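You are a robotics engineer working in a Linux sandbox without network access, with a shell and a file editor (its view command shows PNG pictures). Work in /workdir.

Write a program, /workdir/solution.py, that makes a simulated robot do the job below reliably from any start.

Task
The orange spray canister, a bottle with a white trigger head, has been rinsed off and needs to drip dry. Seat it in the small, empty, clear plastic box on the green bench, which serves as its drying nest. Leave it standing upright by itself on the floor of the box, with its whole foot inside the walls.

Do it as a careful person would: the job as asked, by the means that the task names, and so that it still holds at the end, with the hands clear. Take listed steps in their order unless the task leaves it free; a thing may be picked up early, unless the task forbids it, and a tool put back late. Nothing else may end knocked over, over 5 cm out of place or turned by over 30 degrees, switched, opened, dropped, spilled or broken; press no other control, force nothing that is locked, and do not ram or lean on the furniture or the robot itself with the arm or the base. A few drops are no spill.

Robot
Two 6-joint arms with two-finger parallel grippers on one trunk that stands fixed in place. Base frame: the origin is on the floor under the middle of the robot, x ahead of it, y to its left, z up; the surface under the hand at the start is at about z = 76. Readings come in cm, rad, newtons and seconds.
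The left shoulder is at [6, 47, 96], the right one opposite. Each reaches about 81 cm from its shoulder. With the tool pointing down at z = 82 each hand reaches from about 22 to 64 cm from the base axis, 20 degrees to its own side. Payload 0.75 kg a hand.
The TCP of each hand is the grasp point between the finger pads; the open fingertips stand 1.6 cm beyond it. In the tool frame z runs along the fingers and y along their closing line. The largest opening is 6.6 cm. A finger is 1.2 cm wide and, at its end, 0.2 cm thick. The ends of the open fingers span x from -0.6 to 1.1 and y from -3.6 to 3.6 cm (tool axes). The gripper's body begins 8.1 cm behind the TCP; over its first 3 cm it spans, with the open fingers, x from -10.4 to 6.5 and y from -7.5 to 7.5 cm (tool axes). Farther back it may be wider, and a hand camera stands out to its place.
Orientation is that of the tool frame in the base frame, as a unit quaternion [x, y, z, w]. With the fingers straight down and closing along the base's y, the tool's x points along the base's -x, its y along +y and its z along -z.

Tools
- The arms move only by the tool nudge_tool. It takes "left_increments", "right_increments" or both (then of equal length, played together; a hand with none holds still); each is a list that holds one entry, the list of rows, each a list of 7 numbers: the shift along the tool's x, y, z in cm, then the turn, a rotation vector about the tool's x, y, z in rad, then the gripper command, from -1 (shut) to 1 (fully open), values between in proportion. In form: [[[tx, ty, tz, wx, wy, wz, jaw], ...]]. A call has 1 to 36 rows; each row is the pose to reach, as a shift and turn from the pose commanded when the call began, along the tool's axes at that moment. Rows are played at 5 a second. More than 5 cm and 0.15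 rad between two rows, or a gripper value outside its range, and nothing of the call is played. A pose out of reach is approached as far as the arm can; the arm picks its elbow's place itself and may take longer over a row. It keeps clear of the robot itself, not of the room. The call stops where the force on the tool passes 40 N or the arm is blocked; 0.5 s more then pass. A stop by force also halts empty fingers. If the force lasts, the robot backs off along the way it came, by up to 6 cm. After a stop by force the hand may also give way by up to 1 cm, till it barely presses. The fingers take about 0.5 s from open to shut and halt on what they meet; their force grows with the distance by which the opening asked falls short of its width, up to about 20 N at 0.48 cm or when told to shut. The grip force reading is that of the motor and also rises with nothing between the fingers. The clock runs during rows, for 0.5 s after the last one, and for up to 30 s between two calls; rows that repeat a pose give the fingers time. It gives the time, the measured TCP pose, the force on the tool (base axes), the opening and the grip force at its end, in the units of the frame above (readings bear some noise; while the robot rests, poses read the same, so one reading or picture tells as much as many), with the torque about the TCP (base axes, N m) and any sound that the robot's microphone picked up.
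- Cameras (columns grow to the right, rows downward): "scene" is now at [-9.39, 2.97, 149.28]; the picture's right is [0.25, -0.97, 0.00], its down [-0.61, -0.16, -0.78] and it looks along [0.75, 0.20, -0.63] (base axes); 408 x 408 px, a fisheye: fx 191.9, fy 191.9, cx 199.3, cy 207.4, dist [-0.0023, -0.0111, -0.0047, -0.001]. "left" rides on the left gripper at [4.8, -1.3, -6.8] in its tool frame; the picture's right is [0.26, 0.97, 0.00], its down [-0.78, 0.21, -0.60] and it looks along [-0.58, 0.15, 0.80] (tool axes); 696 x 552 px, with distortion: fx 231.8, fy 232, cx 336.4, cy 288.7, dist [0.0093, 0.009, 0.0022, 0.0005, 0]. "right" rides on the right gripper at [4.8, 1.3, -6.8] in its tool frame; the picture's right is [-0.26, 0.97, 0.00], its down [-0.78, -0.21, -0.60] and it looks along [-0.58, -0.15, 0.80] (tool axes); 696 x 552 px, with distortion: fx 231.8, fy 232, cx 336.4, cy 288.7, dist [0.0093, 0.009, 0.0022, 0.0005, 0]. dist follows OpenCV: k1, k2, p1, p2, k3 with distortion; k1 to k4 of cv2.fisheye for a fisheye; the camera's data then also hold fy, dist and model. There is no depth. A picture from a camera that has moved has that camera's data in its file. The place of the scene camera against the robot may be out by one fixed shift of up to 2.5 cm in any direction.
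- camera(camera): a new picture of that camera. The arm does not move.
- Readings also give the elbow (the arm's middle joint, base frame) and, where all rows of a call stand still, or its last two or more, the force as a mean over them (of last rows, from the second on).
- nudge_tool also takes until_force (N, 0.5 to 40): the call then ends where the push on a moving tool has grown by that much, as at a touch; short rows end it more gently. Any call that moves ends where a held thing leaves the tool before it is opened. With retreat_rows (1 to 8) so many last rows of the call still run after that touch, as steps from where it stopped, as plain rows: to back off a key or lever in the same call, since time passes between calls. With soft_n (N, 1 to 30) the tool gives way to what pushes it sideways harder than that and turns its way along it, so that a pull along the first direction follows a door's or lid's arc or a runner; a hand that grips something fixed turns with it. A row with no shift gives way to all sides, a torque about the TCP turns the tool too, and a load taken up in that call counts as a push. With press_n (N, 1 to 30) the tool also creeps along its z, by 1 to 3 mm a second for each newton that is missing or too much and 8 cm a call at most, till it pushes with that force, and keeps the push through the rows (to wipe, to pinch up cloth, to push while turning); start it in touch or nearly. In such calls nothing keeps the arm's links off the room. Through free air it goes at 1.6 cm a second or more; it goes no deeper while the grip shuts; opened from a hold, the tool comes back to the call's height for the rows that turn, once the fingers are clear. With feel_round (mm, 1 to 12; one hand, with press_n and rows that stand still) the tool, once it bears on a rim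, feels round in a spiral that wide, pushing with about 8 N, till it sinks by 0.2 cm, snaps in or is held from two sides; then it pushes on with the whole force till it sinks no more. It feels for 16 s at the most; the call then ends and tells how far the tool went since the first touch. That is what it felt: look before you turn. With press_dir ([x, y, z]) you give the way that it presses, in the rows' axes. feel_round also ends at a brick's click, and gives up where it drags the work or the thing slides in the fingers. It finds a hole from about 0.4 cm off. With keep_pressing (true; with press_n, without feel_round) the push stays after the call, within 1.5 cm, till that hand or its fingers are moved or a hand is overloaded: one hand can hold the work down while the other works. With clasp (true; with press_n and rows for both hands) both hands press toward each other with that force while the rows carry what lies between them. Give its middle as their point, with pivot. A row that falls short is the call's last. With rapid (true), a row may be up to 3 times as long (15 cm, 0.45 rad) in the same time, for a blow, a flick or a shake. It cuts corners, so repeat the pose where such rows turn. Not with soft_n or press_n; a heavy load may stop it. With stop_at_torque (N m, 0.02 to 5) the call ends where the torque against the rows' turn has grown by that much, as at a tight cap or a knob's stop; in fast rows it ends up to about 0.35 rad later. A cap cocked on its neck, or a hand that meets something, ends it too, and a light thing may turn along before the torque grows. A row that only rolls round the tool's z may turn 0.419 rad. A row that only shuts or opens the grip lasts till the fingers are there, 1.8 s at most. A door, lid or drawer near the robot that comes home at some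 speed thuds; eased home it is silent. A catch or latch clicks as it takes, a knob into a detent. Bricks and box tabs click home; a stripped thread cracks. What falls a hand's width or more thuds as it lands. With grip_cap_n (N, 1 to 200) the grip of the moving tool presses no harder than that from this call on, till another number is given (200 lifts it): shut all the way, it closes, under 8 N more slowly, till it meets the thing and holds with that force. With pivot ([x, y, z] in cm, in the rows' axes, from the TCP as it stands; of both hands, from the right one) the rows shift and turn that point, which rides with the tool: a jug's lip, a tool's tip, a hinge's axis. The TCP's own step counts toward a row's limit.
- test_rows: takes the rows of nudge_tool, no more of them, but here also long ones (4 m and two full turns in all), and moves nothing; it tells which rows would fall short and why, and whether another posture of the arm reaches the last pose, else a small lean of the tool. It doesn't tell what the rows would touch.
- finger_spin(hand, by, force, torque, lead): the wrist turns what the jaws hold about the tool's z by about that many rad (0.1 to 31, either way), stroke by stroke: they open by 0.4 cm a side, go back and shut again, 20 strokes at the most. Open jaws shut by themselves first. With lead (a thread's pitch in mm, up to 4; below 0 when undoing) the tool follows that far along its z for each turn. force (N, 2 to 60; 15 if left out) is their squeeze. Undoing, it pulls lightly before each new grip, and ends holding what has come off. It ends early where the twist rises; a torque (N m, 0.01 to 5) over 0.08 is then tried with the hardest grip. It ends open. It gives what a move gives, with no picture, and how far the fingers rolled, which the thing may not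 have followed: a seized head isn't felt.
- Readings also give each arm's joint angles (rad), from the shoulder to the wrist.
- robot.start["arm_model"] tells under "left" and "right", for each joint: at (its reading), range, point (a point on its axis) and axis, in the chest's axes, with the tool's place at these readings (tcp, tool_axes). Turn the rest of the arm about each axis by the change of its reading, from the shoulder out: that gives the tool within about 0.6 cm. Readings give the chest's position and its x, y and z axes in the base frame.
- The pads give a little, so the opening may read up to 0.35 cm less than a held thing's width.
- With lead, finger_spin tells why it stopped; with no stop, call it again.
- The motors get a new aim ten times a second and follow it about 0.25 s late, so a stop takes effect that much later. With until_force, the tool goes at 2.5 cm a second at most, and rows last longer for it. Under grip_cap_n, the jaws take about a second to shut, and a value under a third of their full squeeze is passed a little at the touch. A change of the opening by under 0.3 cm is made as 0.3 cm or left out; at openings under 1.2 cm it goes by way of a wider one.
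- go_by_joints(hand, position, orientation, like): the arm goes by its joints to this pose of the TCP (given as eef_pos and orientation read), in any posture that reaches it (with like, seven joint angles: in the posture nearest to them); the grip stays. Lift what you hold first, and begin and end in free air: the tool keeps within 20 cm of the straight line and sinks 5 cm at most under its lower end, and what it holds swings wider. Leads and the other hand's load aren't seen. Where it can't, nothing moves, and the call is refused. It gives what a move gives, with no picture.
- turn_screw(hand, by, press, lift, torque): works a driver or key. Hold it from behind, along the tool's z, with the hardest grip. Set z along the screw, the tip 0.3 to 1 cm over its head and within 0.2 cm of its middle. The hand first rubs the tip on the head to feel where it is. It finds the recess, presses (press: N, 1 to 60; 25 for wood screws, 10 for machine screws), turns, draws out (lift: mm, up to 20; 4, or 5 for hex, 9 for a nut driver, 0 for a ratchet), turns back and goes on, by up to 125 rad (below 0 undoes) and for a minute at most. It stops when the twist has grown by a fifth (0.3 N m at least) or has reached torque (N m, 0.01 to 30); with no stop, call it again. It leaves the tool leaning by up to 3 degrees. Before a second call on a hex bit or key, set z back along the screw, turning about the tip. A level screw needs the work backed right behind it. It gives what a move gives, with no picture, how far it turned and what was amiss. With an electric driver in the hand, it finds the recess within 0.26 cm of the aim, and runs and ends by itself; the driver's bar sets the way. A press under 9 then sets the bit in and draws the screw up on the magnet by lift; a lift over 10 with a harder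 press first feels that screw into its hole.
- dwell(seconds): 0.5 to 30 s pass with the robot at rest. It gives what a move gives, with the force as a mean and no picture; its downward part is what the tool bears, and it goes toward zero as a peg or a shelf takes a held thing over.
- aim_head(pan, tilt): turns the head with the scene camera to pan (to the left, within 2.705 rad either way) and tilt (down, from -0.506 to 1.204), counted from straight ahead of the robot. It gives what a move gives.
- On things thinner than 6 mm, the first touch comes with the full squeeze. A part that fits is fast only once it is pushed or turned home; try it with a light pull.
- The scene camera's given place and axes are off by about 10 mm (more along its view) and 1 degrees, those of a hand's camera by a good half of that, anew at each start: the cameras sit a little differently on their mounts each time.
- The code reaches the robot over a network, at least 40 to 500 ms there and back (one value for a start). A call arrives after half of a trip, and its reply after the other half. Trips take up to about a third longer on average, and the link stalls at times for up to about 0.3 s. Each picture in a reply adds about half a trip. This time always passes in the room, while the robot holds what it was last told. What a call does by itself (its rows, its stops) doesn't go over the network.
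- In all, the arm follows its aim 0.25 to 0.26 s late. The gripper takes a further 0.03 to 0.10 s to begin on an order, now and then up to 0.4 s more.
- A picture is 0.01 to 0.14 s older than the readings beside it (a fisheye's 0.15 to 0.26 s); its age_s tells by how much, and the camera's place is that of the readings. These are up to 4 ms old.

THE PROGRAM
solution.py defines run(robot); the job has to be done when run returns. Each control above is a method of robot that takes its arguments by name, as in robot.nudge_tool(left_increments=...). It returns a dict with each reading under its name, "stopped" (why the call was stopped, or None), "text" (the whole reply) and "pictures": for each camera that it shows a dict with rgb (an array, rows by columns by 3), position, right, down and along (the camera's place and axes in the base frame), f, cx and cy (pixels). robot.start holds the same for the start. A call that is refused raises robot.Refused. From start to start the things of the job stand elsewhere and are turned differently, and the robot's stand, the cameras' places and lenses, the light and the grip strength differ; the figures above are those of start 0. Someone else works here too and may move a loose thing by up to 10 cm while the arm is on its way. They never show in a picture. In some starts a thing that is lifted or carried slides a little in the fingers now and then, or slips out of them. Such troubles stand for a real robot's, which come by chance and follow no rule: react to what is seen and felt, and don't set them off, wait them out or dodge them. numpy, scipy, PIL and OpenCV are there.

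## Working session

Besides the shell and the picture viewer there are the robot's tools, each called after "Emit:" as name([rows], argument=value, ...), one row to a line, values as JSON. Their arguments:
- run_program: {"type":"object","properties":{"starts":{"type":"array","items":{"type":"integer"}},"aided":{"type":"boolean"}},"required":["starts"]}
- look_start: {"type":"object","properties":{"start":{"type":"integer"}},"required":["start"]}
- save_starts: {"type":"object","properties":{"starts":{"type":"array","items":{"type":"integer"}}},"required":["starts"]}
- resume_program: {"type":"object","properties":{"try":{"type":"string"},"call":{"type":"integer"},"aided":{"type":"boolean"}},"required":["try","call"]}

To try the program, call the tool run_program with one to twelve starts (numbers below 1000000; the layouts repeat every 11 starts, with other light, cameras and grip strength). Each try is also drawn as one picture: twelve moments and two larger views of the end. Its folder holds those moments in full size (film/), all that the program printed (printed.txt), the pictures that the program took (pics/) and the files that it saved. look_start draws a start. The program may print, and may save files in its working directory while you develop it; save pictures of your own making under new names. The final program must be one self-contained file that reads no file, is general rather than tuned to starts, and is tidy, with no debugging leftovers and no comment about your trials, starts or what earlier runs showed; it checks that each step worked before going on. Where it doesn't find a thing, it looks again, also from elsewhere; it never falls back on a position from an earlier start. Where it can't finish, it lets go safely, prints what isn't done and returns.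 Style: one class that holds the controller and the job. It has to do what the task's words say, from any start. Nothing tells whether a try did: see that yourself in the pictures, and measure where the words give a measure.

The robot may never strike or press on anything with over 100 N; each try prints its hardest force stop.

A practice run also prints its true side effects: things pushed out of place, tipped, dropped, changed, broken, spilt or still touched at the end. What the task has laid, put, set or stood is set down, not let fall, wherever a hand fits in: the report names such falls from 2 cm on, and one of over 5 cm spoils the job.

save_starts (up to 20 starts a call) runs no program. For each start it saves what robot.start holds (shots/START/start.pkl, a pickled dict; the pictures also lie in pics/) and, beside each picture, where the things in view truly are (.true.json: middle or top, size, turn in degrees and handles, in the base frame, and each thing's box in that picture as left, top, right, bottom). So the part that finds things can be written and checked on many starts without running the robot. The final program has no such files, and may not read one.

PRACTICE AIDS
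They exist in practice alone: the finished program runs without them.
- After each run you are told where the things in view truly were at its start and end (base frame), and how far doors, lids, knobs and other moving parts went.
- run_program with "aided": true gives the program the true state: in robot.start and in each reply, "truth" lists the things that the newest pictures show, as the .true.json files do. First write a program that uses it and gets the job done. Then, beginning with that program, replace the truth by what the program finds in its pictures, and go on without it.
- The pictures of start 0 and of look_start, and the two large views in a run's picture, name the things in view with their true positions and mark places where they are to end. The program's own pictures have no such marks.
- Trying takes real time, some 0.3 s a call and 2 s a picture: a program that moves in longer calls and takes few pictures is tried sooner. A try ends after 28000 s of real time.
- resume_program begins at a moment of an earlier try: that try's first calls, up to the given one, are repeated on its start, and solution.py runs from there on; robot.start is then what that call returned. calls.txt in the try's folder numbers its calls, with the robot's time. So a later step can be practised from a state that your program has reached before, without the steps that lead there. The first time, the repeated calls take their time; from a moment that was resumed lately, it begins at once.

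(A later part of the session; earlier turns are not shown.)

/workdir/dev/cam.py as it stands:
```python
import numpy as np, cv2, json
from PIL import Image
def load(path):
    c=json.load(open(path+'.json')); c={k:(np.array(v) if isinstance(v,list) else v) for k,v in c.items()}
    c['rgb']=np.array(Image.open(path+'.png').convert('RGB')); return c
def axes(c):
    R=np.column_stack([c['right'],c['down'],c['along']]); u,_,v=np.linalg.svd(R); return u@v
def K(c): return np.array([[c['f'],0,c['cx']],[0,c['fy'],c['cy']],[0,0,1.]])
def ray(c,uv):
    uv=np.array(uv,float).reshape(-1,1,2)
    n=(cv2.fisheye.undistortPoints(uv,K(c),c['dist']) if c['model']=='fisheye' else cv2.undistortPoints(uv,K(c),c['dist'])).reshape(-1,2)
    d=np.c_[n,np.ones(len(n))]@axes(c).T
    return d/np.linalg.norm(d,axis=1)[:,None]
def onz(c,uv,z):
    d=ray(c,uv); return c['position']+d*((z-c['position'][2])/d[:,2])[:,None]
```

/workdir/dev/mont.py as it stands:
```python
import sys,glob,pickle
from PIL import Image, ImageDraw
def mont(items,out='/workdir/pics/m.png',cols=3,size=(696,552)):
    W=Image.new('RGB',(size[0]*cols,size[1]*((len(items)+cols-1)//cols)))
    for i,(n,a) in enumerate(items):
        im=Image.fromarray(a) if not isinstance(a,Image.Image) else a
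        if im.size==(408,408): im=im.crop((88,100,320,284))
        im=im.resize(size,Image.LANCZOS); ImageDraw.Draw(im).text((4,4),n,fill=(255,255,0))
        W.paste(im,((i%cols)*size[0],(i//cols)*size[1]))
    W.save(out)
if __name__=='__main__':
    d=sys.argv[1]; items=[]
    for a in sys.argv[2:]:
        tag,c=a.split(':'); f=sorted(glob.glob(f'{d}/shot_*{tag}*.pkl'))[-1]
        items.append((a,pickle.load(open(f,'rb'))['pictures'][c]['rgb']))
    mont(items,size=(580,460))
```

Emit:
run_program(starts=[1,2,3,4,5,7,8,9], aided=true)

```text
start 1: the program ran to its end; ended at 35 s after 46 calls; force stops 0; side effects: none; picture: runs/004_start1/film.png
truly, at the start (base frame, cm): glue remover spray middle [40.4, 6.4, 87.2], turned 144.0 degrees; sample box top [38.0, -10.0, 76.4], turned -90.0 degrees; glue remover spray trigger middle [42.9, 4.6, 94.0], turned to -0.0 degrees (shut 0.0, open 20.0); clear lidded box middle [38.0, -10.0, 79.0], turned -90.0 degrees; hand roller middle [56.0, -18.7, 77.2], turned -90.0 degrees; plastic cover middle [54.9, 19.4, 77.6], turned -94.0 degrees; roller wheel middle [56.0, -25.0, 77.5], turned to 0.4 degrees (shut 0.0, open 360.0); plastic cover middle [56.3, 19.2, 77.6], turned -94.0 degrees; plastic cover middle [57.8, 19.1, 77.6], turned -94.0 degrees; plastic cover middle [54.8, 3.0, 77.6], turned -90.0 degrees; plastic cover middle [59.3, 19.3, 77.6], turned -94.0 degrees; plastic cover middle [56.3, 3.1, 77.6], turned -90.0 degrees; plastic cover middle [57.8, 3.1, 77.6], turned -90.0 degrees; plastic cover middle [60.8, 19.1, 77.6], turned -94.0 degrees; plastic cover middle [59.3, 3.1, 77.6], turned -90.0 degrees; plastic cover middle [62.2, 18.8, 77.6], turned -94.0 degrees
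truly, at the end (base frame, cm): glue remover spray middle [37.1, -11.8, 87.6], turned 92.0 degrees; glue remover spray trigger middle [37.2, -14.8, 94.4], turned to -0.0 degrees (shut 0.0, open 20.0); clear lidded box middle [37.8, -10.0, 79.0], turned -90.0 degrees; roller wheel middle [56.0, -25.0, 77.5], turned to 0.4 degrees (shut 0.0, open 360.0); plastic cover middle [54.8, 3.0, 77.6], turned -90.0 degrees; plastic cover middle [56.3, 3.1, 77.6], turned -90.0 degrees; plastic cover middle [57.8, 3.1, 77.6], turned -90.0 degrees; hand roller middle [56.0, -18.7, 77.2], turned -90.0 degrees; plastic cover middle [59.3, 3.1, 77.6], turned -90.0 degrees; plastic cover middle [60.8, 2.8, 77.6], turned -90.0 degrees; press ram middle [67.0, -43.0, 87.5], slid to 0.0 (shut 0.0, open 2.8); grooved jig number 6 middle [61.5, 3.0, 76.8], turned -90.0 degrees; plastic cover middle [62.2, 2.9, 77.6], turned -90.0 degrees; press lever middle [65.9, -47.0, 107.8], turned to -0.0 degrees (shut 0.0, open 80.0); plastic cover middle [54.9, 19.4, 77.6], turned -94.0 degrees; plastic cover middle [63.7, 2.9, 77.6], turned -90.0 degrees
truly, parts that move: glue remover spray trigger turns from 0 (shut) to 20 (open) degrees: -0 at the start, -0 to -0 on the way, -0 at the end; roller wheel turns from 0 (shut) to 360 (open) degrees: 0.4 at the start, 0.4 to 0.4 on the way, 0.4 at the end; plus-one key slides from 0 (shut) to 2 (open) mm: -0 at the start, -0 to -0 on the way, -0 at the end; clear key slides from 0 (shut) to 2 (open) mm: -0 at the start, -0 to -0 on the way, -0 at the end; press ram slides from 0 (shut) to 28 (open) mm: 0 at the start, 0 to 0 on the way, 0 at the end; press lever turns from 0 (shut) to 80 (open) degrees: -0 at the start, -0 to -0 on the way, -0 at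 the end

start 2: the program ran to its end; ended at 44 s after 44 calls; force stops 0; side effects: none; picture: runs/004_start2/film.png
truly, at the start (base frame, cm): glue remover spray middle [26.0, 20.9, 87.2], turned -142.0 degrees; sample box top [33.0, 0.0, 76.4], turned -90.0 degrees; clear lidded box middle [33.0, 0.0, 79.0], turned -90.0 degrees; plastic cover middle [49.9, 29.4, 77.6], turned -94.0 degrees; plastic cover middle [51.3, 29.2, 77.6], turned -94.0 degrees; plastic cover middle [52.8, 29.1, 77.6], turned -94.0 degrees; plastic cover middle [54.3, 29.3, 77.6], turned -94.0 degrees; plastic cover middle [55.8, 29.1, 77.6], turned -94.0 degrees; plastic cover middle [57.2, 28.8, 77.6], turned -94.0 degrees; grooved jig number 5 middle [56.5, 45.0, 76.8], turned -87.0 degrees; chipped cover middle [58.8, 29.4, 77.6], turned -94.0 degrees; grooved jig number 7 middle [56.5, 29.0, 76.8], turned -94.0 degrees; hand roller middle [51.0, -8.8, 77.2], turned -90.0 degrees; second running amber tape middle [69.3, 55.0, 96.3], its own corners [[47.5, 56.5, 76.0], [47.5, 53.5, 76.0], [73.0, 53.5, 104.8], [73.0, 56.5, 104.8]], 54% lying open; roller wheel middle [51.0, -15.0, 77.5], turned to 0.4 degrees (shut 0.0, open 360.0); plastic cover middle [49.8, 13.0, 77.6], turned -90.0 degrees
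truly, at the end (base frame, cm): glue remover spray middle [33.7, -0.8, 87.6], turned -90.0 degrees; sample box top [33.0, 0.0, 76.4], turned -90.0 degrees; roller wheel middle [51.0, -15.0, 77.5], turned to 0.4 degrees (shut 0.0, open 360.0); clear lidded box middle [33.0, 0.0, 79.0], turned -90.0 degrees; hand roller middle [51.0, -8.8, 77.2], turned -90.0 degrees; press ram middle [62.0, -33.0, 87.5], slid to 0.0 (shut 0.0, open 2.8); press lever middle [60.9, -37.0, 107.8], turned to -0.0 degrees (shut 0.0, open 80.0); clear key middle [61.0, -7.2, 78.6], slid to -0.0 (shut 0.0, open 0.2); plastic cover middle [49.8, 13.0, 77.6], turned -90.0 degrees; plastic cover middle [51.3, 13.1, 77.6], turned -90.0 degrees; plus-one key middle [61.0, -3.3, 78.6], slid to -0.0 (shut 0.0, open 0.2); plastic cover middle [52.8, 13.0, 77.6], turned -90.0 degrees; strip counter middle [63.0, -5.0, 77.3], turned -90.0 degrees; plastic cover middle [54.3, 13.0, 77.6], turned -90.0 degrees; plastic cover middle [55.8, 12.8, 77.6], turned -90.0 degrees; plastic cover middle [57.2, 12.9, 77.6], turned -90.0 degrees
truly, parts that move: roller wheel turns from 0 (shut) to 360 (open) degrees: 0.4 at the start, 0.4 to 0.4 on the way, 0.4 at the end; glue remover spray trigger turns from 0 (shut) to 20 (open) degrees: -0 at the start, -0 to -0 on the way, -0 at the end; press ram slides from 0 (shut) to 28 (open) mm: 0 at the start, 0 to 0 on the way, 0 at the end; press lever turns from 0 (shut) to 80 (open) degrees: -0 at the start, -0 to -0 on the way, -0 at the end; plus-one key slides from 0 (shut) to 2 (open) mm: -0 at the start, -0 to -0 on the way, -0 at the end; clear key slides from 0 (shut) to 2 (open) mm: -0 at the start, -0 to -0 on the way, -0 at the end

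start 3: the program ran to its end; ended at 34 s after 46 calls; force stops 0; side effects: none; picture: runs/004_start3/film.png
truly, at the start (base frame, cm): glue remover spray middle [34.9, 16.9, 87.2], turned -116.0 degrees; sample box top [43.0, -15.0, 76.4], turned -90.0 degrees; glue remover spray trigger middle [36.2, 19.6, 94.0], turned to -0.0 degrees (shut 0.0, open 20.0); clear lidded box middle [43.0, -15.0, 79.0], turned -90.0 degrees; plastic cover middle [59.8, -2.0, 77.6], turned -90.0 degrees; plastic cover middle [61.3, -1.9, 77.6], turned -90.0 degrees; plastic cover middle [62.8, -2.0, 77.6], turned -90.0 degrees; hand roller middle [61.0, -23.8, 77.2], turned -90.0 degrees; plastic cover middle [64.3, -2.0, 77.6], turned -90.0 degrees; plastic cover middle [59.9, 14.4, 77.6], turned -94.0 degrees; plastic cover middle [65.8, -2.2, 77.6], turned -90.0 degrees; plastic cover middle [61.3, 14.2, 77.6], turned -94.0 degrees; roller wheel middle [61.0, -30.0, 77.5], turned to 0.4 degrees (shut 0.0, open 360.0); grooved jig number 6 middle [66.5, -2.0, 76.8], turned -90.0 degrees; plastic cover middle [67.2, -2.1, 77.6], turned -90.0 degrees; plastic cover middle [62.8, 14.1, 77.6], turned -94.0 degrees
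truly, at the end (base frame, cm): glue remover spray middle [44.3, -15.8, 87.7], turned -86.0 degrees; sample box top [43.6, -15.1, 76.4], turned -88.0 degrees; glue remover spray trigger middle [44.0, -12.8, 94.4], turned to -0.0 degrees (shut 0.0, open 20.0); clear lidded box middle [43.6, -15.1, 79.0], turned -88.0 degrees; roller wheel middle [61.0, -30.0, 77.5], turned to 0.4 degrees (shut 0.0, open 360.0); hand roller middle [61.0, -23.8, 77.2], turned -90.0 degrees; plastic cover middle [59.8, -2.0, 77.6], turned -90.0 degrees; plastic cover middle [61.3, -1.9, 77.6], turned -90.0 degrees; plastic cover middle [62.8, -2.0, 77.6], turned -90.0 degrees; press ram middle [72.0, -48.0, 87.5], slid to 0.0 (shut 0.0, open 2.8); plastic cover middle [64.3, -2.0, 77.6], turned -90.0 degrees; plastic cover middle [65.8, -2.2, 77.6], turned -90.0 degrees; clear key middle [71.0, -22.2, 78.6], slid to -0.0 (shut 0.0, open 0.2); grooved jig number 6 middle [66.5, -2.0, 76.8], turned -90.0 degrees; press lever middle [70.9, -52.0, 107.8], turned to -0.0 degrees (shut 0.0, open 80.0); plastic cover middle [67.2, -2.1, 77.6], turned -90.0 degrees
truly, parts that move: glue remover spray trigger turns from 0 (shut) to 20 (open) degrees: -0 at the start, -0 to -0 on the way, -0 at the end; roller wheel turns from 0 (shut) to 360 (open) degrees: 0.4 at the start, 0.4 to 0.4 on the way, 0.4 at the end; press ram slides from 0 (shut) to 28 (open) mm: 0 at the start, 0 to 0 on the way, 0 at the end; press lever turns from 0 (shut) to 80 (open) degrees: -0 at the start, -0 to -0 on the way, -0 at the end; clear key slides from 0 (shut) to 2 (open) mm: -0 at the start, -0 to -0 on the way, -0 at the end; plus-one key slides from 0 (shut) to 2 (open) mm: -0 at the start, -0 to -0 on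 the way, -0 at the end

start 4: the program ran to its end; ended at 45 s after 45 calls; force stops 0; side effects: none; picture: runs/004_start4/film.png
truly, at the start (base frame, cm): glue remover spray middle [39.2, 25.2, 87.2], turned 140.0 degrees; sample box top [33.0, 0.0, 76.4], turned -90.0 degrees; glue remover spray trigger middle [41.5, 23.2, 94.0], turned to -0.0 degrees (shut 0.0, open 20.0); plastic cover middle [49.9, 29.4, 77.6], turned -94.0 degrees; plastic cover middle [51.3, 29.2, 77.6], turned -94.0 degrees; plastic cover middle [52.8, 29.1, 77.6], turned -94.0 degrees; plastic cover middle [54.3, 29.3, 77.6], turned -94.0 degrees; plastic cover middle [55.8, 29.1, 77.6], turned -94.0 degrees; clear lidded box middle [33.0, 0.0, 79.0], turned -90.0 degrees; plastic cover middle [57.2, 28.8, 77.6], turned -94.0 degrees; grooved jig number 7 middle [56.5, 29.0, 76.8], turned -94.0 degrees; chipped cover middle [58.8, 29.5, 77.6], turned -94.0 degrees; grooved jig number 5 middle [56.5, 45.0, 76.8], turned -87.0 degrees; plastic cover middle [49.8, 13.0, 77.6], turned -90.0 degrees; plastic cover middle [51.3, 13.1, 77.6], turned -90.0 degrees; plastic cover middle [52.8, 13.1, 77.6], turned -90.0 degrees
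truly, at the end (base frame, cm): glue remover spray middle [33.2, 0.0, 87.6], turned 92.0 degrees; sample box top [33.0, 0.0, 76.4], turned -90.0 degrees; glue remover spray trigger middle [33.2, -3.1, 94.4], turned to -0.0 degrees (shut 0.0, open 20.0); roller wheel middle [51.0, -15.0, 77.5], turned to 0.4 degrees (shut 0.0, open 360.0); hand roller middle [51.0, -8.7, 77.2], turned -90.0 degrees; clear lidded box middle [33.0, 0.0, 79.0], turned -90.0 degrees; press ram middle [62.0, -33.0, 87.5], slid to 0.0 (shut 0.0, open 2.8); press lever middle [60.9, -37.0, 107.8], turned to -0.0 degrees (shut 0.0, open 80.0); clear key middle [61.0, -7.2, 78.6], slid to -0.0 (shut 0.0, open 0.2); plastic cover middle [49.8, 13.0, 77.6], turned -90.0 degrees; plus-one key middle [61.0, -3.3, 78.6], slid to -0.0 (shut 0.0, open 0.2); plastic cover middle [51.3, 13.1, 77.6], turned -90.0 degrees; plastic cover middle [52.8, 13.1, 77.6], turned -90.0 degrees; strip counter middle [63.0, -5.0, 77.3], turned -90.0 degrees; plastic cover middle [54.3, 13.1, 77.6], turned -90.0 degrees; plastic cover middle [55.8, 12.8, 77.6], turned -90.0 degrees
truly, parts that move: glue remover spray trigger turns from 0 (shut) to 20 (open) degrees: -0 at the start, -0 to -0 on the way, -0 at the end; press ram slides from 0 (shut) to 28 (open) mm: 0 at the start, 0 to 0 on the way, 0 at the end; press lever turns from 0 (shut) to 80 (open) degrees: -0 at the start, -0 to -0 on the way, -0 at the end; clear key slides from 0 (shut) to 2 (open) mm: -0 at the start, -0 to -0 on the way, -0 at the end; roller wheel turns from 0 (shut) to 360 (open) degrees: 0.4 at the start, 0.4 to 0.4 on the way, 0.4 at the end; plus-one key slides from 0 (shut) to 2 (open) mm: -0 at the start, -0 to -0 on the way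, -0 at the end

start 5: the program ran to its end; ended at 41 s after 45 calls; force stops 0; side effects: none; picture: runs/004_start5/film.png
truly, at the start (base frame, cm): glue remover spray middle [26.8, 17.1, 87.2], turned 95.0 degrees; sample box top [33.0, 0.0, 76.4], turned -90.0 degrees; glue remover spray trigger middle [27.0, 14.0, 94.0], turned to -0.0 degrees (shut 0.0, open 20.0); plastic cover middle [49.9, 29.4, 77.6], turned -94.0 degrees; plastic cover middle [51.3, 29.2, 77.6], turned -94.0 degrees; plastic cover middle [52.8, 29.1, 77.6], turned -94.0 degrees; plastic cover middle [54.3, 29.3, 77.6], turned -94.0 degrees; plastic cover middle [55.8, 29.1, 77.6], turned -94.0 degrees; clear lidded box middle [33.0, 0.0, 79.0], turned -90.0 degrees; plastic cover middle [57.2, 28.8, 77.6], turned -94.0 degrees; grooved jig number 7 middle [56.5, 29.0, 76.8], turned -94.0 degrees; chipped cover middle [58.8, 29.5, 77.6], turned -94.0 degrees; grooved jig number 5 middle [56.5, 45.0, 76.8], turned -87.0 degrees; plastic cover middle [49.8, 13.0, 77.6], turned -90.0 degrees; plastic cover middle [51.3, 13.1, 77.6], turned -90.0 degrees; plastic cover middle [52.8, 13.1, 77.6], turned -90.0 degrees
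truly, at the end (base frame, cm): glue remover spray middle [33.2, -0.7, 87.6], turned 84.0 degrees; sample box top [33.0, 0.0, 76.4], turned -90.0 degrees; glue remover spray trigger middle [32.9, -3.7, 94.4], turned to -0.0 degrees (shut 0.0, open 20.0); roller wheel middle [51.0, -15.0, 77.5], turned to 0.4 degrees (shut 0.0, open 360.0); hand roller middle [51.0, -8.7, 77.2], turned -90.0 degrees; clear lidded box middle [33.0, 0.0, 79.0], turned -90.0 degrees; press ram middle [62.0, -33.0, 87.5], slid to 0.0 (shut 0.0, open 2.8); press lever middle [60.9, -37.0, 107.8], turned to -0.0 degrees (shut 0.0, open 80.0); clear key middle [61.0, -7.2, 78.6], slid to -0.0 (shut 0.0, open 0.2); plastic cover middle [49.8, 13.0, 77.6], turned -90.0 degrees; plus-one key middle [61.0, -3.3, 78.6], slid to -0.0 (shut 0.0, open 0.2); plastic cover middle [51.3, 13.1, 77.6], turned -90.0 degrees; plastic cover middle [52.8, 13.1, 77.6], turned -90.0 degrees; strip counter middle [63.0, -5.0, 77.3], turned -90.0 degrees; plastic cover middle [54.3, 13.1, 77.6], turned -90.0 degrees; plastic cover middle [55.8, 12.8, 77.6], turned -90.0 degrees
truly, parts that move: glue remover spray trigger turns from 0 (shut) to 20 (open) degrees: -0 at the start, -0 to -0 on the way, -0 at the end; roller wheel turns from 0 (shut) to 360 (open) degrees: 0.4 at the start, 0.4 to 0.4 on the way, 0.4 at the end; press ram slides from 0 (shut) to 28 (open) mm: 0 at the start, 0 to 0 on the way, 0 at the end; press lever turns from 0 (shut) to 80 (open) degrees: -0 at the start, -0 to -0 on the way, -0 at the end; clear key slides from 0 (shut) to 2 (open) mm: -0 at the start, -0 to -0 on the way, -0 at the end; plus-one key slides from 0 (shut) to 2 (open) mm: -0 at the start, -0 to -0 on the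 way, -0 at the end

start 7: the program ran to its end; ended at 31 s after 45 calls; force stops 0; side effects: none; picture: runs/004_start7/film.png
truly, at the start (base frame, cm): glue remover spray middle [28.4, 16.1, 87.2], turned -23.0 degrees; sample box top [33.0, -5.0, 76.4], turned -90.0 degrees; glue remover spray trigger middle [25.6, 17.3, 94.0], turned to -0.0 degrees (shut 0.0, open 20.0); clear lidded box middle [33.0, -5.0, 79.0], turned -90.0 degrees; hand roller middle [51.0, -13.7, 77.2], turned -90.0 degrees; roller wheel middle [51.0, -20.0, 77.5], turned to 0.4 degrees (shut 0.0, open 360.0); plastic cover middle [49.9, 24.4, 77.6], turned -94.0 degrees; plastic cover middle [55.8, 7.8, 77.6], turned -90.0 degrees; plastic cover middle [51.3, 24.2, 77.6], turned -94.0 degrees; plus-one key middle [61.0, -8.3, 78.6], slid to -0.0 (shut 0.0, open 0.2); plastic cover middle [52.8, 24.1, 77.6], turned -94.0 degrees; plastic cover middle [57.2, 7.9, 77.6], turned -90.0 degrees; grooved jig number 6 middle [56.5, 8.0, 76.8], turned -90.0 degrees; clear key middle [61.0, -12.2, 78.6], slid to -0.0 (shut 0.0, open 0.2); plastic cover middle [54.3, 24.3, 77.6], turned -94.0 degrees; plastic cover middle [58.7, 7.9, 77.6], turned -90.0 degrees
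truly, at the end (base frame, cm): glue remover spray middle [32.2, -6.1, 87.6], turned -92.0 degrees; glue remover spray trigger middle [32.3, -3.1, 94.4], turned to -0.0 degrees (shut 0.0, open 20.0); roller wheel middle [51.0, -20.0, 77.5], turned to 0.4 degrees (shut 0.0, open 360.0); clear lidded box middle [32.9, -5.0, 79.0], turned -90.0 degrees; hand roller middle [51.0, -13.7, 77.2], turned -90.0 degrees; plastic cover middle [49.8, 8.0, 77.6], turned -90.0 degrees; press ram middle [62.0, -38.0, 87.5], slid to 0.0 (shut 0.0, open 2.8); plastic cover middle [51.3, 8.1, 77.6], turned -90.0 degrees; plastic cover middle [52.8, 8.1, 77.6], turned -90.0 degrees; plastic cover middle [54.3, 8.1, 77.6], turned -90.0 degrees; press lever middle [60.9, -42.0, 107.8], turned to -0.0 degrees (shut 0.0, open 80.0); clear key middle [61.0, -12.2, 78.6], slid to -0.0 (shut 0.0, open 0.2); plastic cover middle [55.8, 7.8, 77.6], turned -90.0 degrees; plastic cover middle [57.2, 7.9, 77.6], turned -90.0 degrees; grooved jig number 6 middle [56.5, 8.0, 76.8], turned -90.0 degrees; plus-one key middle [61.0, -8.3, 78.6], slid to -0.0 (shut 0.0, open 0.2)
truly, parts that move: glue remover spray trigger turns from 0 (shut) to 20 (open) degrees: -0 at the start, -0 to -0 on the way, -0 at the end; roller wheel turns from 0 (shut) to 360 (open) degrees: 0.4 at the start, 0.4 to 0.4 on the way, 0.4 at the end; plus-one key slides from 0 (shut) to 2 (open) mm: -0 at the start, -0 to -0 on the way, -0 at the end; clear key slides from 0 (shut) to 2 (open) mm: -0 at the start, -0 to -0 on the way, -0 at the end; press ram slides from 0 (shut) to 28 (open) mm: 0 at the start, 0 to 0 on the way, 0 at the end; press lever turns from 0 (shut) to 80 (open) degrees: -0 at the start, -0 to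 -0 on the way, -0 at the end

start 8: the program ran to its end; ended at 31 s after 42 calls; force stops 0; side effects: none; picture: runs/004_start8/film.png
truly, at the start (base frame, cm): glue remover spray middle [29.5, 31.9, 87.2], turned 48.0 degrees; sample box top [33.0, 0.0, 76.4], turned -90.0 degrees; glue remover spray trigger middle [27.5, 29.6, 94.0], turned to -0.0 degrees (shut 0.0, open 20.0); clear lidded box middle [33.0, 0.0, 79.0], turned -90.0 degrees; plastic cover middle [49.8, 13.0, 77.6], turned -90.0 degrees; plastic cover middle [51.3, 13.1, 77.6], turned -90.0 degrees; hand roller middle [51.0, -8.7, 77.2], turned -90.0 degrees; plastic cover middle [49.9, 29.4, 77.6], turned -94.0 degrees; plastic cover middle [52.8, 13.1, 77.6], turned -90.0 degrees; plastic cover middle [51.3, 29.2, 77.6], turned -94.0 degrees; plastic cover middle [54.3, 13.1, 77.6], turned -90.0 degrees; plastic cover middle [52.8, 29.1, 77.6], turned -94.0 degrees; plastic cover middle [55.8, 12.8, 77.6], turned -90.0 degrees; plastic cover middle [54.3, 29.3, 77.6], turned -94.0 degrees; roller wheel middle [51.0, -15.0, 77.5], turned to 0.4 degrees (shut 0.0, open 360.0); grooved jig number 6 middle [56.5, 13.0, 76.8], turned -90.0 degrees
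truly, at the end (base frame, cm): glue remover spray middle [32.6, 0.0, 87.6], turned 93.0 degrees; sample box top [33.0, 0.0, 76.4], turned -90.0 degrees; glue remover spray trigger middle [32.8, -3.1, 94.4], turned to -0.0 degrees (shut 0.0, open 20.0); roller wheel middle [51.0, -15.0, 77.5], turned to 0.4 degrees (shut 0.0, open 360.0); hand roller middle [51.0, -8.7, 77.2], turned -90.0 degrees; clear lidded box middle [33.0, 0.0, 79.0], turned -90.0 degrees; press ram middle [62.0, -33.0, 87.5], slid to 0.0 (shut 0.0, open 2.8); press lever middle [60.9, -37.0, 107.8], turned to -0.0 degrees (shut 0.0, open 80.0); clear key middle [61.0, -7.2, 78.6], slid to -0.0 (shut 0.0, open 0.2); plus-one key middle [61.0, -3.3, 78.6], slid to -0.0 (shut 0.0, open 0.2); plastic cover middle [49.8, 13.0, 77.6], turned -90.0 degrees; strip counter middle [63.0, -5.0, 77.3], turned -90.0 degrees; plastic cover middle [51.3, 13.1, 77.6], turned -90.0 degrees; plastic cover middle [52.8, 13.1, 77.6], turned -90.0 degrees; plastic cover middle [54.3, 13.1, 77.6], turned -90.0 degrees; plastic cover middle [55.8, 12.8, 77.6], turned -90.0 degrees
truly, parts that move: glue remover spray trigger turns from 0 (shut) to 20 (open) degrees: -0 at the start, -0 to -0 on the way, -0 at the end; roller wheel turns from 0 (shut) to 360 (open) degrees: 0.4 at the start, 0.4 to 0.4 on the way, 0.4 at the end; press ram slides from 0 (shut) to 28 (open) mm: 0 at the start, 0 to 0 on the way, 0 at the end; press lever turns from 0 (shut) to 80 (open) degrees: -0 at the start, -0 to -0 on the way, -0 at the end; clear key slides from 0 (shut) to 2 (open) mm: -0 at the start, -0 to -0 on the way, -0 at the end; plus-one key slides from 0 (shut) to 2 (open) mm: -0 at the start, -0 to -0 on the way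, -0 at the end

start 9: the program ran to its end; ended at 35 s after 44 calls; force stops 0; side effects: none; picture: runs/004_start9/film.png
truly, at the start (base frame, cm): glue remover spray middle [34.0, 18.7, 87.2], turned 6.0 degrees; sample box top [33.0, -5.0, 76.4], turned -90.0 degrees; clear lidded box middle [33.0, -5.0, 79.0], turned -90.0 degrees; plastic cover middle [49.9, 24.4, 77.6], turned -94.0 degrees; plastic cover middle [51.3, 24.2, 77.6], turned -94.0 degrees; plastic cover middle [52.8, 24.1, 77.6], turned -94.0 degrees; plastic cover middle [54.3, 24.3, 77.6], turned -94.0 degrees; plastic cover middle [55.8, 24.1, 77.6], turned -94.0 degrees; hand roller middle [51.0, -13.8, 77.2], turned -90.0 degrees; plastic cover middle [57.2, 23.8, 77.6], turned -94.0 degrees; grooved jig number 7 middle [56.5, 24.0, 76.8], turned -94.0 degrees; grooved jig number 5 middle [56.5, 40.0, 76.8], turned -87.0 degrees; roller wheel middle [51.0, -20.0, 77.5], turned to 0.4 degrees (shut 0.0, open 360.0); chipped cover middle [58.8, 24.4, 77.6], turned -94.0 degrees; plastic cover middle [49.8, 8.0, 77.6], turned -90.0 degrees; plus-one key middle [61.0, -8.3, 78.6], slid to -0.0 (shut 0.0, open 0.2)
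truly, at the end (base frame, cm): glue remover spray middle [32.2, -5.6, 87.6], turned -90.0 degrees; glue remover spray trigger middle [32.2, -2.6, 94.4], turned to -0.0 degrees (shut 0.0, open 20.0); clear lidded box middle [33.0, -5.0, 79.0], turned -90.0 degrees; roller wheel middle [51.0, -20.0, 77.5], turned to 0.4 degrees (shut 0.0, open 360.0); hand roller middle [51.0, -13.8, 77.2], turned -90.0 degrees; plastic cover middle [49.8, 8.0, 77.6], turned -90.0 degrees; press ram middle [62.0, -38.0, 87.5], slid to 0.0 (shut 0.0, open 2.8); plastic cover middle [51.3, 8.1, 77.6], turned -90.0 degrees; plastic cover middle [52.8, 8.0, 77.6], turned -90.0 degrees; press lever middle [60.9, -42.0, 107.8], turned to -0.0 degrees (shut 0.0, open 80.0); plastic cover middle [54.3, 8.0, 77.6], turned -90.0 degrees; clear key middle [61.0, -12.2, 78.6], slid to -0.0 (shut 0.0, open 0.2); plastic cover middle [55.8, 7.8, 77.6], turned -90.0 degrees; plastic cover middle [57.2, 7.9, 77.6], turned -90.0 degrees; plus-one key middle [61.0, -8.3, 78.6], slid to -0.0 (shut 0.0, open 0.2); grooved jig number 6 middle [56.5, 8.0, 76.8], turned -90.0 degrees
truly, parts that move: roller wheel turns from 0 (shut) to 360 (open) degrees: 0.4 at the start, 0.4 to 0.4 on the way, 0.4 at the end; plus-one key slides from 0 (shut) to 2 (open) mm: -0 at the start, -0 to -0 on the way, -0 at the end; glue remover spray trigger turns from 0 (shut) to 20 (open) degrees: -0 at the start, -0 to -0 on the way, -0 at the end; press ram slides from 0 (shut) to 28 (open) mm: 0 at the start, 0 to 0 on the way, 0 at the end; press lever turns from 0 (shut) to 80 (open) degrees: -0 at the start, -0 to -0 on the way, -0 at the end; clear key slides from 0 (shut) to 2 (open) mm: -0 at the start, -0 to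 -0 on the way, -0 at the end
```

```bash
cd /workdir/runs; for s in 1 2 3 4 5 7 8 9; do echo "== $s $(grep -o "'left', [0-9]*, [0-9.]*, [0-9.]*" 004_start$s/log.txt | cut -c1-40| tr '\n' ' ')"; grep TRUTH 004_start$s/log.txt | grep -E "start|pre|shut|lifted|over|down" | uniq | sed 's/TRUTH //; s/box.*79.0\]/ /' | tr '\n' '|'; echo; grep -o " w [0-9.]* [0-9.]*" 004_start$s/log.txt | uniq | tr '\n' ' '; echo; done; grep play 004_start3/log.txt | cut -c1-120
```

```text
== 1 'left', 85, 0, 0 
start [40.4, 6.4, 87.2] 144.0 0 [76.0, 98.5]   -90.0|pre [40.4, 6.4, 87.2] 144.0 0 [76.0, 98.5]   -90.0|shut [41.0, 7.3, 87.4] 145.0 5 [75.9, 98.8]   -90.0|lifted [41.3, 7.0, 94.7] 144.0 4 [83.2, 106.2]   -90.0|over [39.5, -10.8, 99.1] 93.0 12 [87.0, 111.3]   -90.0|down [37.8, -9.7, 88.2] 93.0 11 [76.1, 100.3]   -90.0|
 w 6.6 0.0  w 6.6 0.1  w 6.6 0.2  w 2.4 31.4  w 2.38 31.0  w 2.38 30.7  w 2.38 31.4  w 2.38 30.8  w 2.38 30.6  w 2.38 31.2  w 6.55 0.1  w 6.55 0.2 
== 2 'left', 30, 3.141592653589793, 3.1415926 
start [26.0, 20.9, 87.2] -142.0 0 [76.0, 98.5]   -90.0|pre [26.0, 20.9, 87.2] -142.0 0 [76.0, 98.5]   -90.0|shut [26.0, 20.9, 87.2] -141.0 0 [76.0, 98.5]   -90.0|lifted [25.9, 21.0, 95.2] -142.0 2 [83.8, 106.5]   -90.0|over [32.7, 0.8, 95.9] -90.0 3 [84.5, 107.4]   -90.0|down [33.2, -0.5, 87.7] -90.0 3 [76.3, 99.2]   -90.0|
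 w 6.59 0.1  w 6.59 0.0  w 6.59 0.1  w 2.38 31.5  w 2.38 32.5  w 2.38 32.4  w 2.38 31.7  w 2.38 32.0  w 2.38 32.2  w 2.38 32.0  w 6.57 0.0 
== 3 'left', 85, 3.141592653589793, 3.1415926 
start [34.9, 16.9, 87.2] -116.0 0 [76.0, 98.5]   -90.0|pre [34.9, 16.9, 87.2] -116.0 0 [76.0, 98.5]   -90.0|shut [34.2, 17.2, 87.3] -118.0 4 [75.9, 98.7]   -90.0|lifted [34.6, 17.0, 95.3] -119.0 3 [83.9, 106.7]   -90.0|over [43.2, -14.9, 95.8] -93.0 12 [84.0, 107.6]   -90.0|down [42.5, -15.0, 87.8] -94.0 12 [76.0, 99.7]   -88.0|
 w 6.6 0.0  w 6.6 0.1  w 6.6 0.0  w 2.38 33.4  w 2.36 33.2  w 2.36 33.0  w 2.36 32.5  w 2.36 33.0  w 2.36 32.7  w 2.36 33.2  w 6.6 0.0 
== 4 'left', 30, 0, 0 
start [39.2, 25.2, 87.2] 140.0 0 [76.0, 98.5]   -90.0|pre [39.2, 25.2, 87.2] 140.0 0 [76.0, 98.5]   -90.0|shut [39.1, 25.0, 87.3] 140.0 1 [76.0, 98.5]   -90.0|lifted [39.2, 24.9, 94.9] 140.0 2 [83.4, 106.3]   -90.0|over [33.0, -1.2, 96.1] 92.0 2 [84.6, 107.5]   -90.0|down [32.9, 0.2, 88.4] 92.0 2 [76.9, 99.8]   -90.0|
 w 6.6 0.1  w 6.6 0.0  w 6.6 0.1  w 2.38 20.7  w 2.38 20.9  w 2.38 20.7  w 2.38 21.0  w 2.38 20.4  w 2.38 21.6  w 2.38 21.2  w 6.57 0.0  w 6.57 0.1 
== 5 'left', 30, 0, 3.141592653589793 
start [26.8, 17.1, 87.2] 95.0 0 [76.0, 98.5]   -90.0|pre [26.8, 17.1, 87.2] 95.0 0 [76.0, 98.5]   -90.0|shut [26.7, 17.1, 87.2] 94.0 0 [76.0, 98.5]   -90.0|lifted [26.9, 17.3, 94.7] 92.0 1 [83.4, 106.0]   -90.0|over [33.7, -1.1, 96.1] 86.0 6 [84.4, 107.8]   -90.0|down [32.5, 0.1, 88.9] 85.0 5 [77.2, 100.6]   -90.0|
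 w 6.6 0.0  w 6.6 0.1  w 6.6 0.0  w 2.51 32.9  w 2.42 32.9  w 2.36 32.6  w 2.36 33.1  w 2.36 33.4  w 2.36 33.2  w 6.6 0.1  w 6.6 0.0 
== 7 'left', 45, 3.141592653589793, 0 
start [28.4, 16.1, 87.2] -23.0 0 [76.0, 98.5]   -90.0|pre [28.4, 16.1, 87.2] -23.0 0 [76.0, 98.5]   -90.0|shut [28.7, 16.9, 87.3] -21.0 4 [75.9, 98.8]   -90.0|lifted [28.6, 16.8, 94.9] -21.0 1 [83.6, 106.2]   -90.0|over [32.4, -4.3, 97.3] -89.0 9 [85.4, 109.2]   -90.0|down [33.2, -5.1, 88.0] -89.0 10 [76.0, 100.0]   -90.0|
 w 6.59 0.0  w 6.59 0.1  w 6.59 0.0  w 2.43 32.9  w 2.39 33.5  w 2.38 32.7  w 2.38 32.6  w 2.38 32.8  w 2.38 33.1  w 2.38 33.2  w 6.59 0.0 
== 8 'left', 30, 0, 3.141592653589793 
start [29.5, 31.9, 87.2] 48.0 0 [76.0, 98.5]   -90.0|pre [29.5, 31.9, 87.2] 48.0 0 [76.0, 98.5]   -90.0|shut [29.5, 31.9, 87.2] 48.0 0 [76.0, 98.5]   -90.0|lifted [29.2, 32.3, 93.1] 50.0 2 [81.8, 104.5]   -90.0|over [33.7, 0.0, 93.6] 93.0 4 [82.0, 105.2]   -90.0|down [32.5, -0.4, 87.9] 93.0 2 [76.5, 99.3]   -90.0|
 w 6.6 0.0  w 6.6 0.1  w 2.43 33.1  w 2.4 33.0  w 2.4 33.4  w 2.4 33.0  w 2.4 32.7  w 2.37 32.8  w 2.37 33.1  w 6.6 0.1  w 6.6 0.2 
== 9 'left', 45, 3.141592653589793, 0 
start [34.0, 18.7, 87.2] 6.0 0 [76.0, 98.5]   -90.0|pre [34.0, 18.7, 87.2] 6.0 0 [76.0, 98.5]   -90.0|shut [33.9, 18.9, 87.3] 6.0 1 [76.0, 98.5]   -90.0|lifted [33.8, 19.2, 94.7] 7.0 2 [83.3, 106.1]   -90.0|over [32.5, -4.0, 96.8] -90.0 5 [85.3, 108.3]   -90.0|down [33.0, -5.5, 87.7] -90.0 5 [76.3, 99.2]   -90.0|
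 w 6.6 0.1  w 6.6 0.0  w 2.38 33.1  w 2.38 32.8  w 2.38 32.9  w 2.38 33.0  w 2.38 33.2  w 6.56 0.1 
 play left 1 [ 31.07  17.03 106.32] off [-0.01  0.    0.  ] [0. 0. 0.] F [0.4, 0.8, -0.2] w 6.6 0.0 None 2.3 []
 play left 1 [38.15 23.55 97.09] off [-0.06 -0.03 -0.65] [ 0.71  0.51 -0.27] F [2.2, -2.0, 0.5] w 6.6 0.1 None 11.1 []
 play left 1 [38.13 23.57 97.21] off [-0.06  0.02 -0.94] [ 0.69  1.2  -0.26] F [1.5, 0.0, -2.4] w 6.6 0.0 None 11.8 []
 play left 6 [34.82 16.44 96.2 ] off [ 0.12  0.05 -1.25] [ 0.81  1.75 -0.13] F [14.5, -3.0, -6.0] w 6.6 0.0 None 13.6 []
 play left 1 [34.68 16.32 96.65] off [ 0.16  0.01 -1.4 ] [ 0.79  2.14 -0.08] F [13.7, -3.4, -6.7] w 6.6 0.0 None 14.3 []
 play left 5 [34.61 16.34 96.76] off [ 0.09  0.03 -1.29] [1.18 2.29 0.05] F [10.2, -1.9, 0.4] w 2.38 33.4 None 16.5 []
 play left 10 [ 34.71  16.35 104.9 ] off [ 0.19  0.04 -2.65] [ 2.37  3.13 -0.06] F [-0.9, -0.3, -14.9] w 2.36 33.2 None 
 play left 22 [ 42.84 -14.93 105.24] off [ 0.03  0.11 -2.71] [ 2.31  1.69 -0.34] F [-20.0, 25.0, -5.8] w 2.36 33.0 None 
 play left 1 [ 42.78 -15.2  105.11] off [ 0.17 -0.06 -2.34] [ 2.19  1.34 -0.13] F [-4.0, 6.0, -0.6] w 2.36 32.5 None 25.
 play left 1 [ 42.7  -15.15 104.61] off [ 0.19 -0.11 -2.44] [ 2.2   1.23 -0.25] F [7.5, -5.7, 0.5] w 2.36 33.0 None 26.4
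 play left 6 [ 42.6  -15.06 101.15] off [ 0.09 -0.02 -1.9 ] [1.84 1.09 0.19] F [3.9, -5.0, 0.3] w 2.36 32.7 None 28.2 []
 play left 8 [ 42.51 -15.11  97.29] off [ 0.   -0.07 -1.86] [1.9  1.16 0.02] F [2.0, -3.9, 0.7] w 2.36 33.2 None 30.6 []
 play left 4 [ 42.61 -15.1   97.43] off [ 0.1  -0.06 -1.72] [1.2  0.8  0.33] F [8.3, -11.6, 0.5] w 6.6 0.0 None 32.4 []
 play left 5 [42.48 -6.42 96.91] off [ 0.08 -0.34 -3.1 ] [ 2.19  1.68 -0.  ] F [14.2, -16.2, -6.6] w 6.6 0.0 None 34.0 [
```

```bash
cd /workdir/dev; cat > rect.py <<'E'
import pickle,glob,numpy as np,cv2
from cam import *
from PIL import Image, ImageDraw
def proj(c,P):
    X=(P-c['position'])@axes(c)
    f=cv2.fisheye.projectPoints if c['model']=='fisheye' else cv2.projectPoints
    return f(X.reshape(-1,1,3),np.zeros(3),np.zeros(3),K(c),c['dist'])[0].reshape(-1,2)
def rect(c,o,u,v,ur,vr,s=30):
    U,V=np.meshgrid(np.arange(ur[0],ur[1],1/s),np.arange(vr[1],vr[0],-1/s))
    P=o+U[...,None]*u+V[...,None]*v
    m=proj(c,P.reshape(-1,3)).reshape(*U.shape,2).astype(np.float32)
    im=Image.fromarray(cv2.remap(c['rgb'],m[...,0],m[...,1],cv2.INTER_CUBIC))
    return im
if __name__=='__main__':
    ims=[]
    for s,broad in ((9,1),(7,1),(5,0)):
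        d=pickle.load(open(glob.glob(f'../runs/004_start{s}/shot_*model*')[0],'rb'))
        b=d['truth']['glue remover spray']; y=np.radians(b['yaw']+180); h=np.array([np.cos(y),np.sin(y),0])
        if not broad: h=np.array([-h[1],h[0],0])
        ims.append(rect(d['pictures']['right'],np.array([*b['centre'][:2],76]),h,np.array([0,0,1.]),(-8,8),(-4,26),36))
        print(d['pictures']['right']['position'])
    W=Image.new('RGB',(sum(i.size[0] for i in ims),ims[0].size[1])); x=0
    for i in ims: W.paste(i,(x,0)); x+=i.size[0]
    W.save('../pics/m.png')
E
python3 rect.py
```

```text
[34.48 -3.29 97.34]
[29.01 -5.97 95.44]
[26.59 -4.28 97.37]
```

View /workdir/pics/m.png

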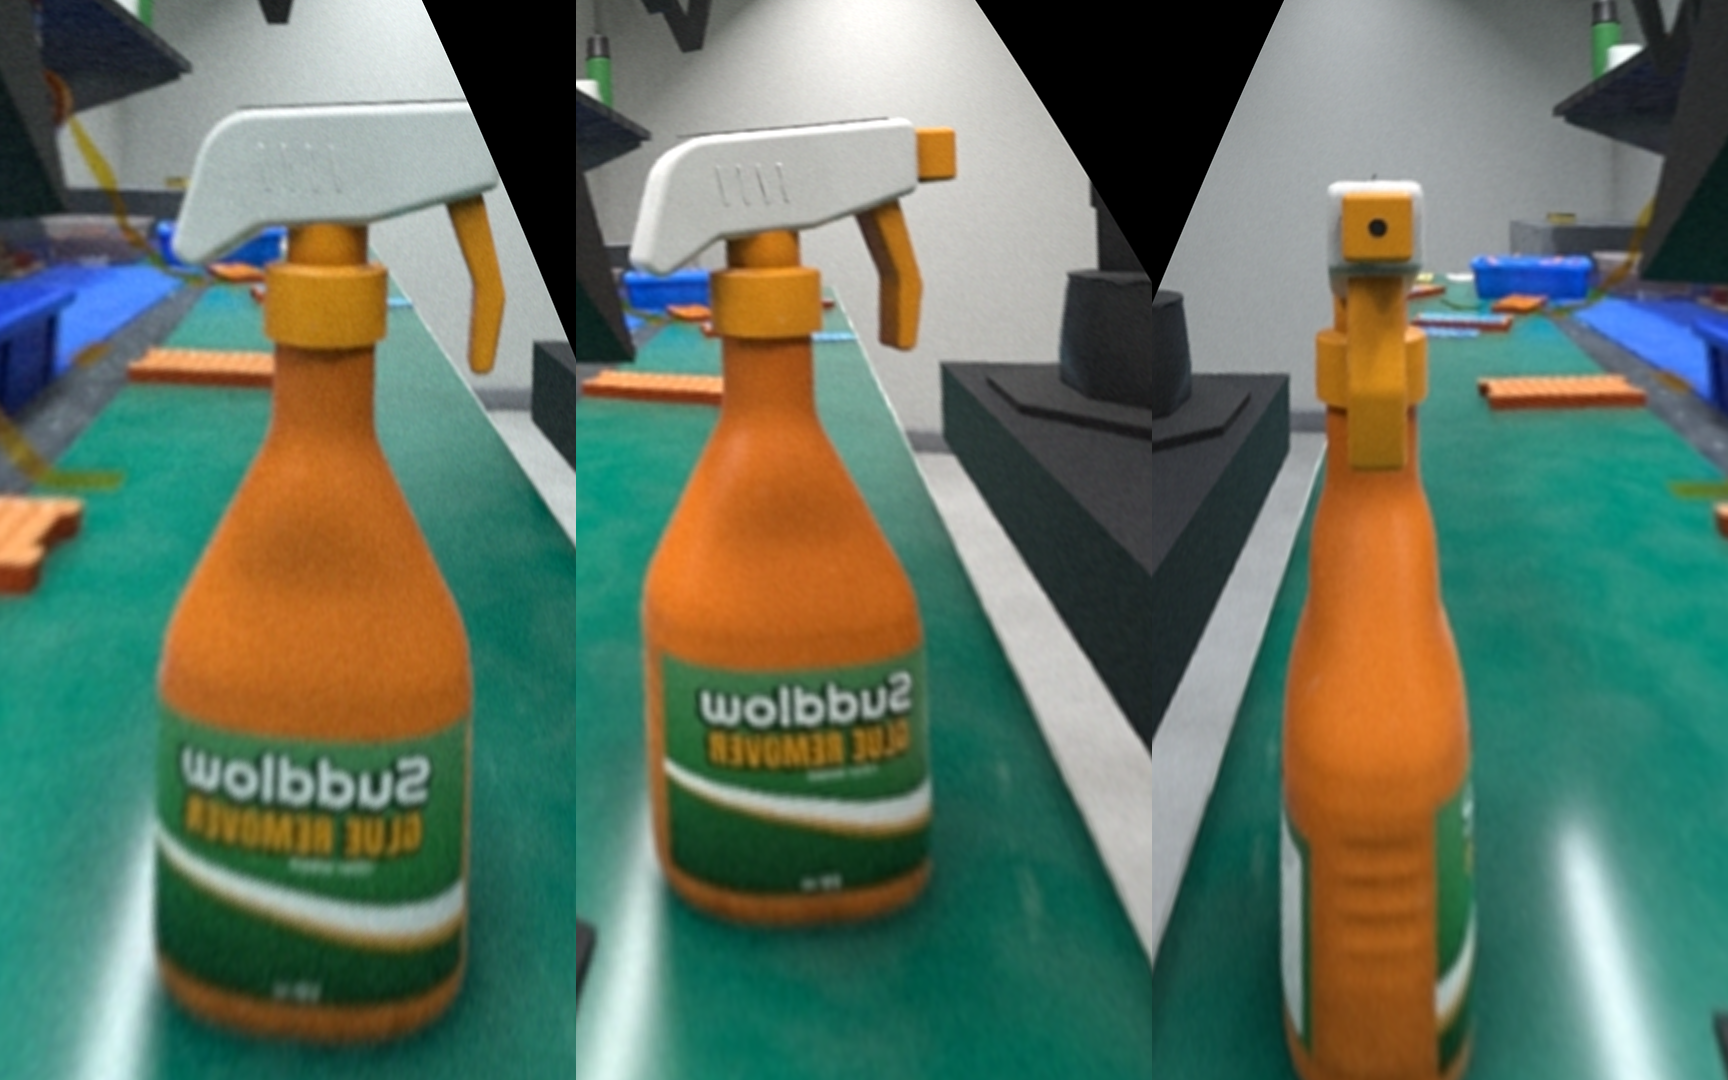

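```bash
cd /workdir/dev; python3 - <<'E'
import pickle,glob,numpy as np
from mont import mont
items=[]
def L(s,tag): return pickle.load(open(sorted(glob.glob(f'../runs/004_start{s}/shot_*_{tag}.pkl'))[-1],'rb'))
for s,tag,c in [(1,'pre','left'),(7,'pre','left'),(4,'pre','left'),(3,'pre','left'),(8,'shut','left'),(8,'over','left'),(3,'over','right'),(4,'in','right'),(2,'pre','right')]:
    items.append((f'{s} {tag} {c}',L(s,tag)['pictures'][c]['rgb']))
mont(items,size=(522,414))
for s in (1,2,3,4,5,7,8,9):
    print(s,[round(L(s,t)['truth']['glue remover spray']['centre'][2]-L(s,t)['now']['left_eef_pos'][2],1) for t in ('at','shut','lifted','over','in','down')])
E
```

```text
1 [-9.1, -9.0, -9.2, -7.9, -8.2, -8.1]
2 [-9.8, -9.7, -9.5, -9.8, -9.8, -9.8]
3 [-9.5, -9.5, -9.6, -9.4, -9.5, -9.5]
4 [-9.5, -9.4, -9.4, -9.9, -10.0, -10.0]
5 [-9.5, -9.3, -9.3, -9.7, -9.7, -9.7]
7 [-9.4, -9.4, -9.5, -8.5, -8.5, -8.5]
8 [-9.4, -9.4, -11.4, -11.5, -11.8, -11.7]
9 [-9.3, -9.2, -9.1, -9.2, -9.3, -9.2]
```

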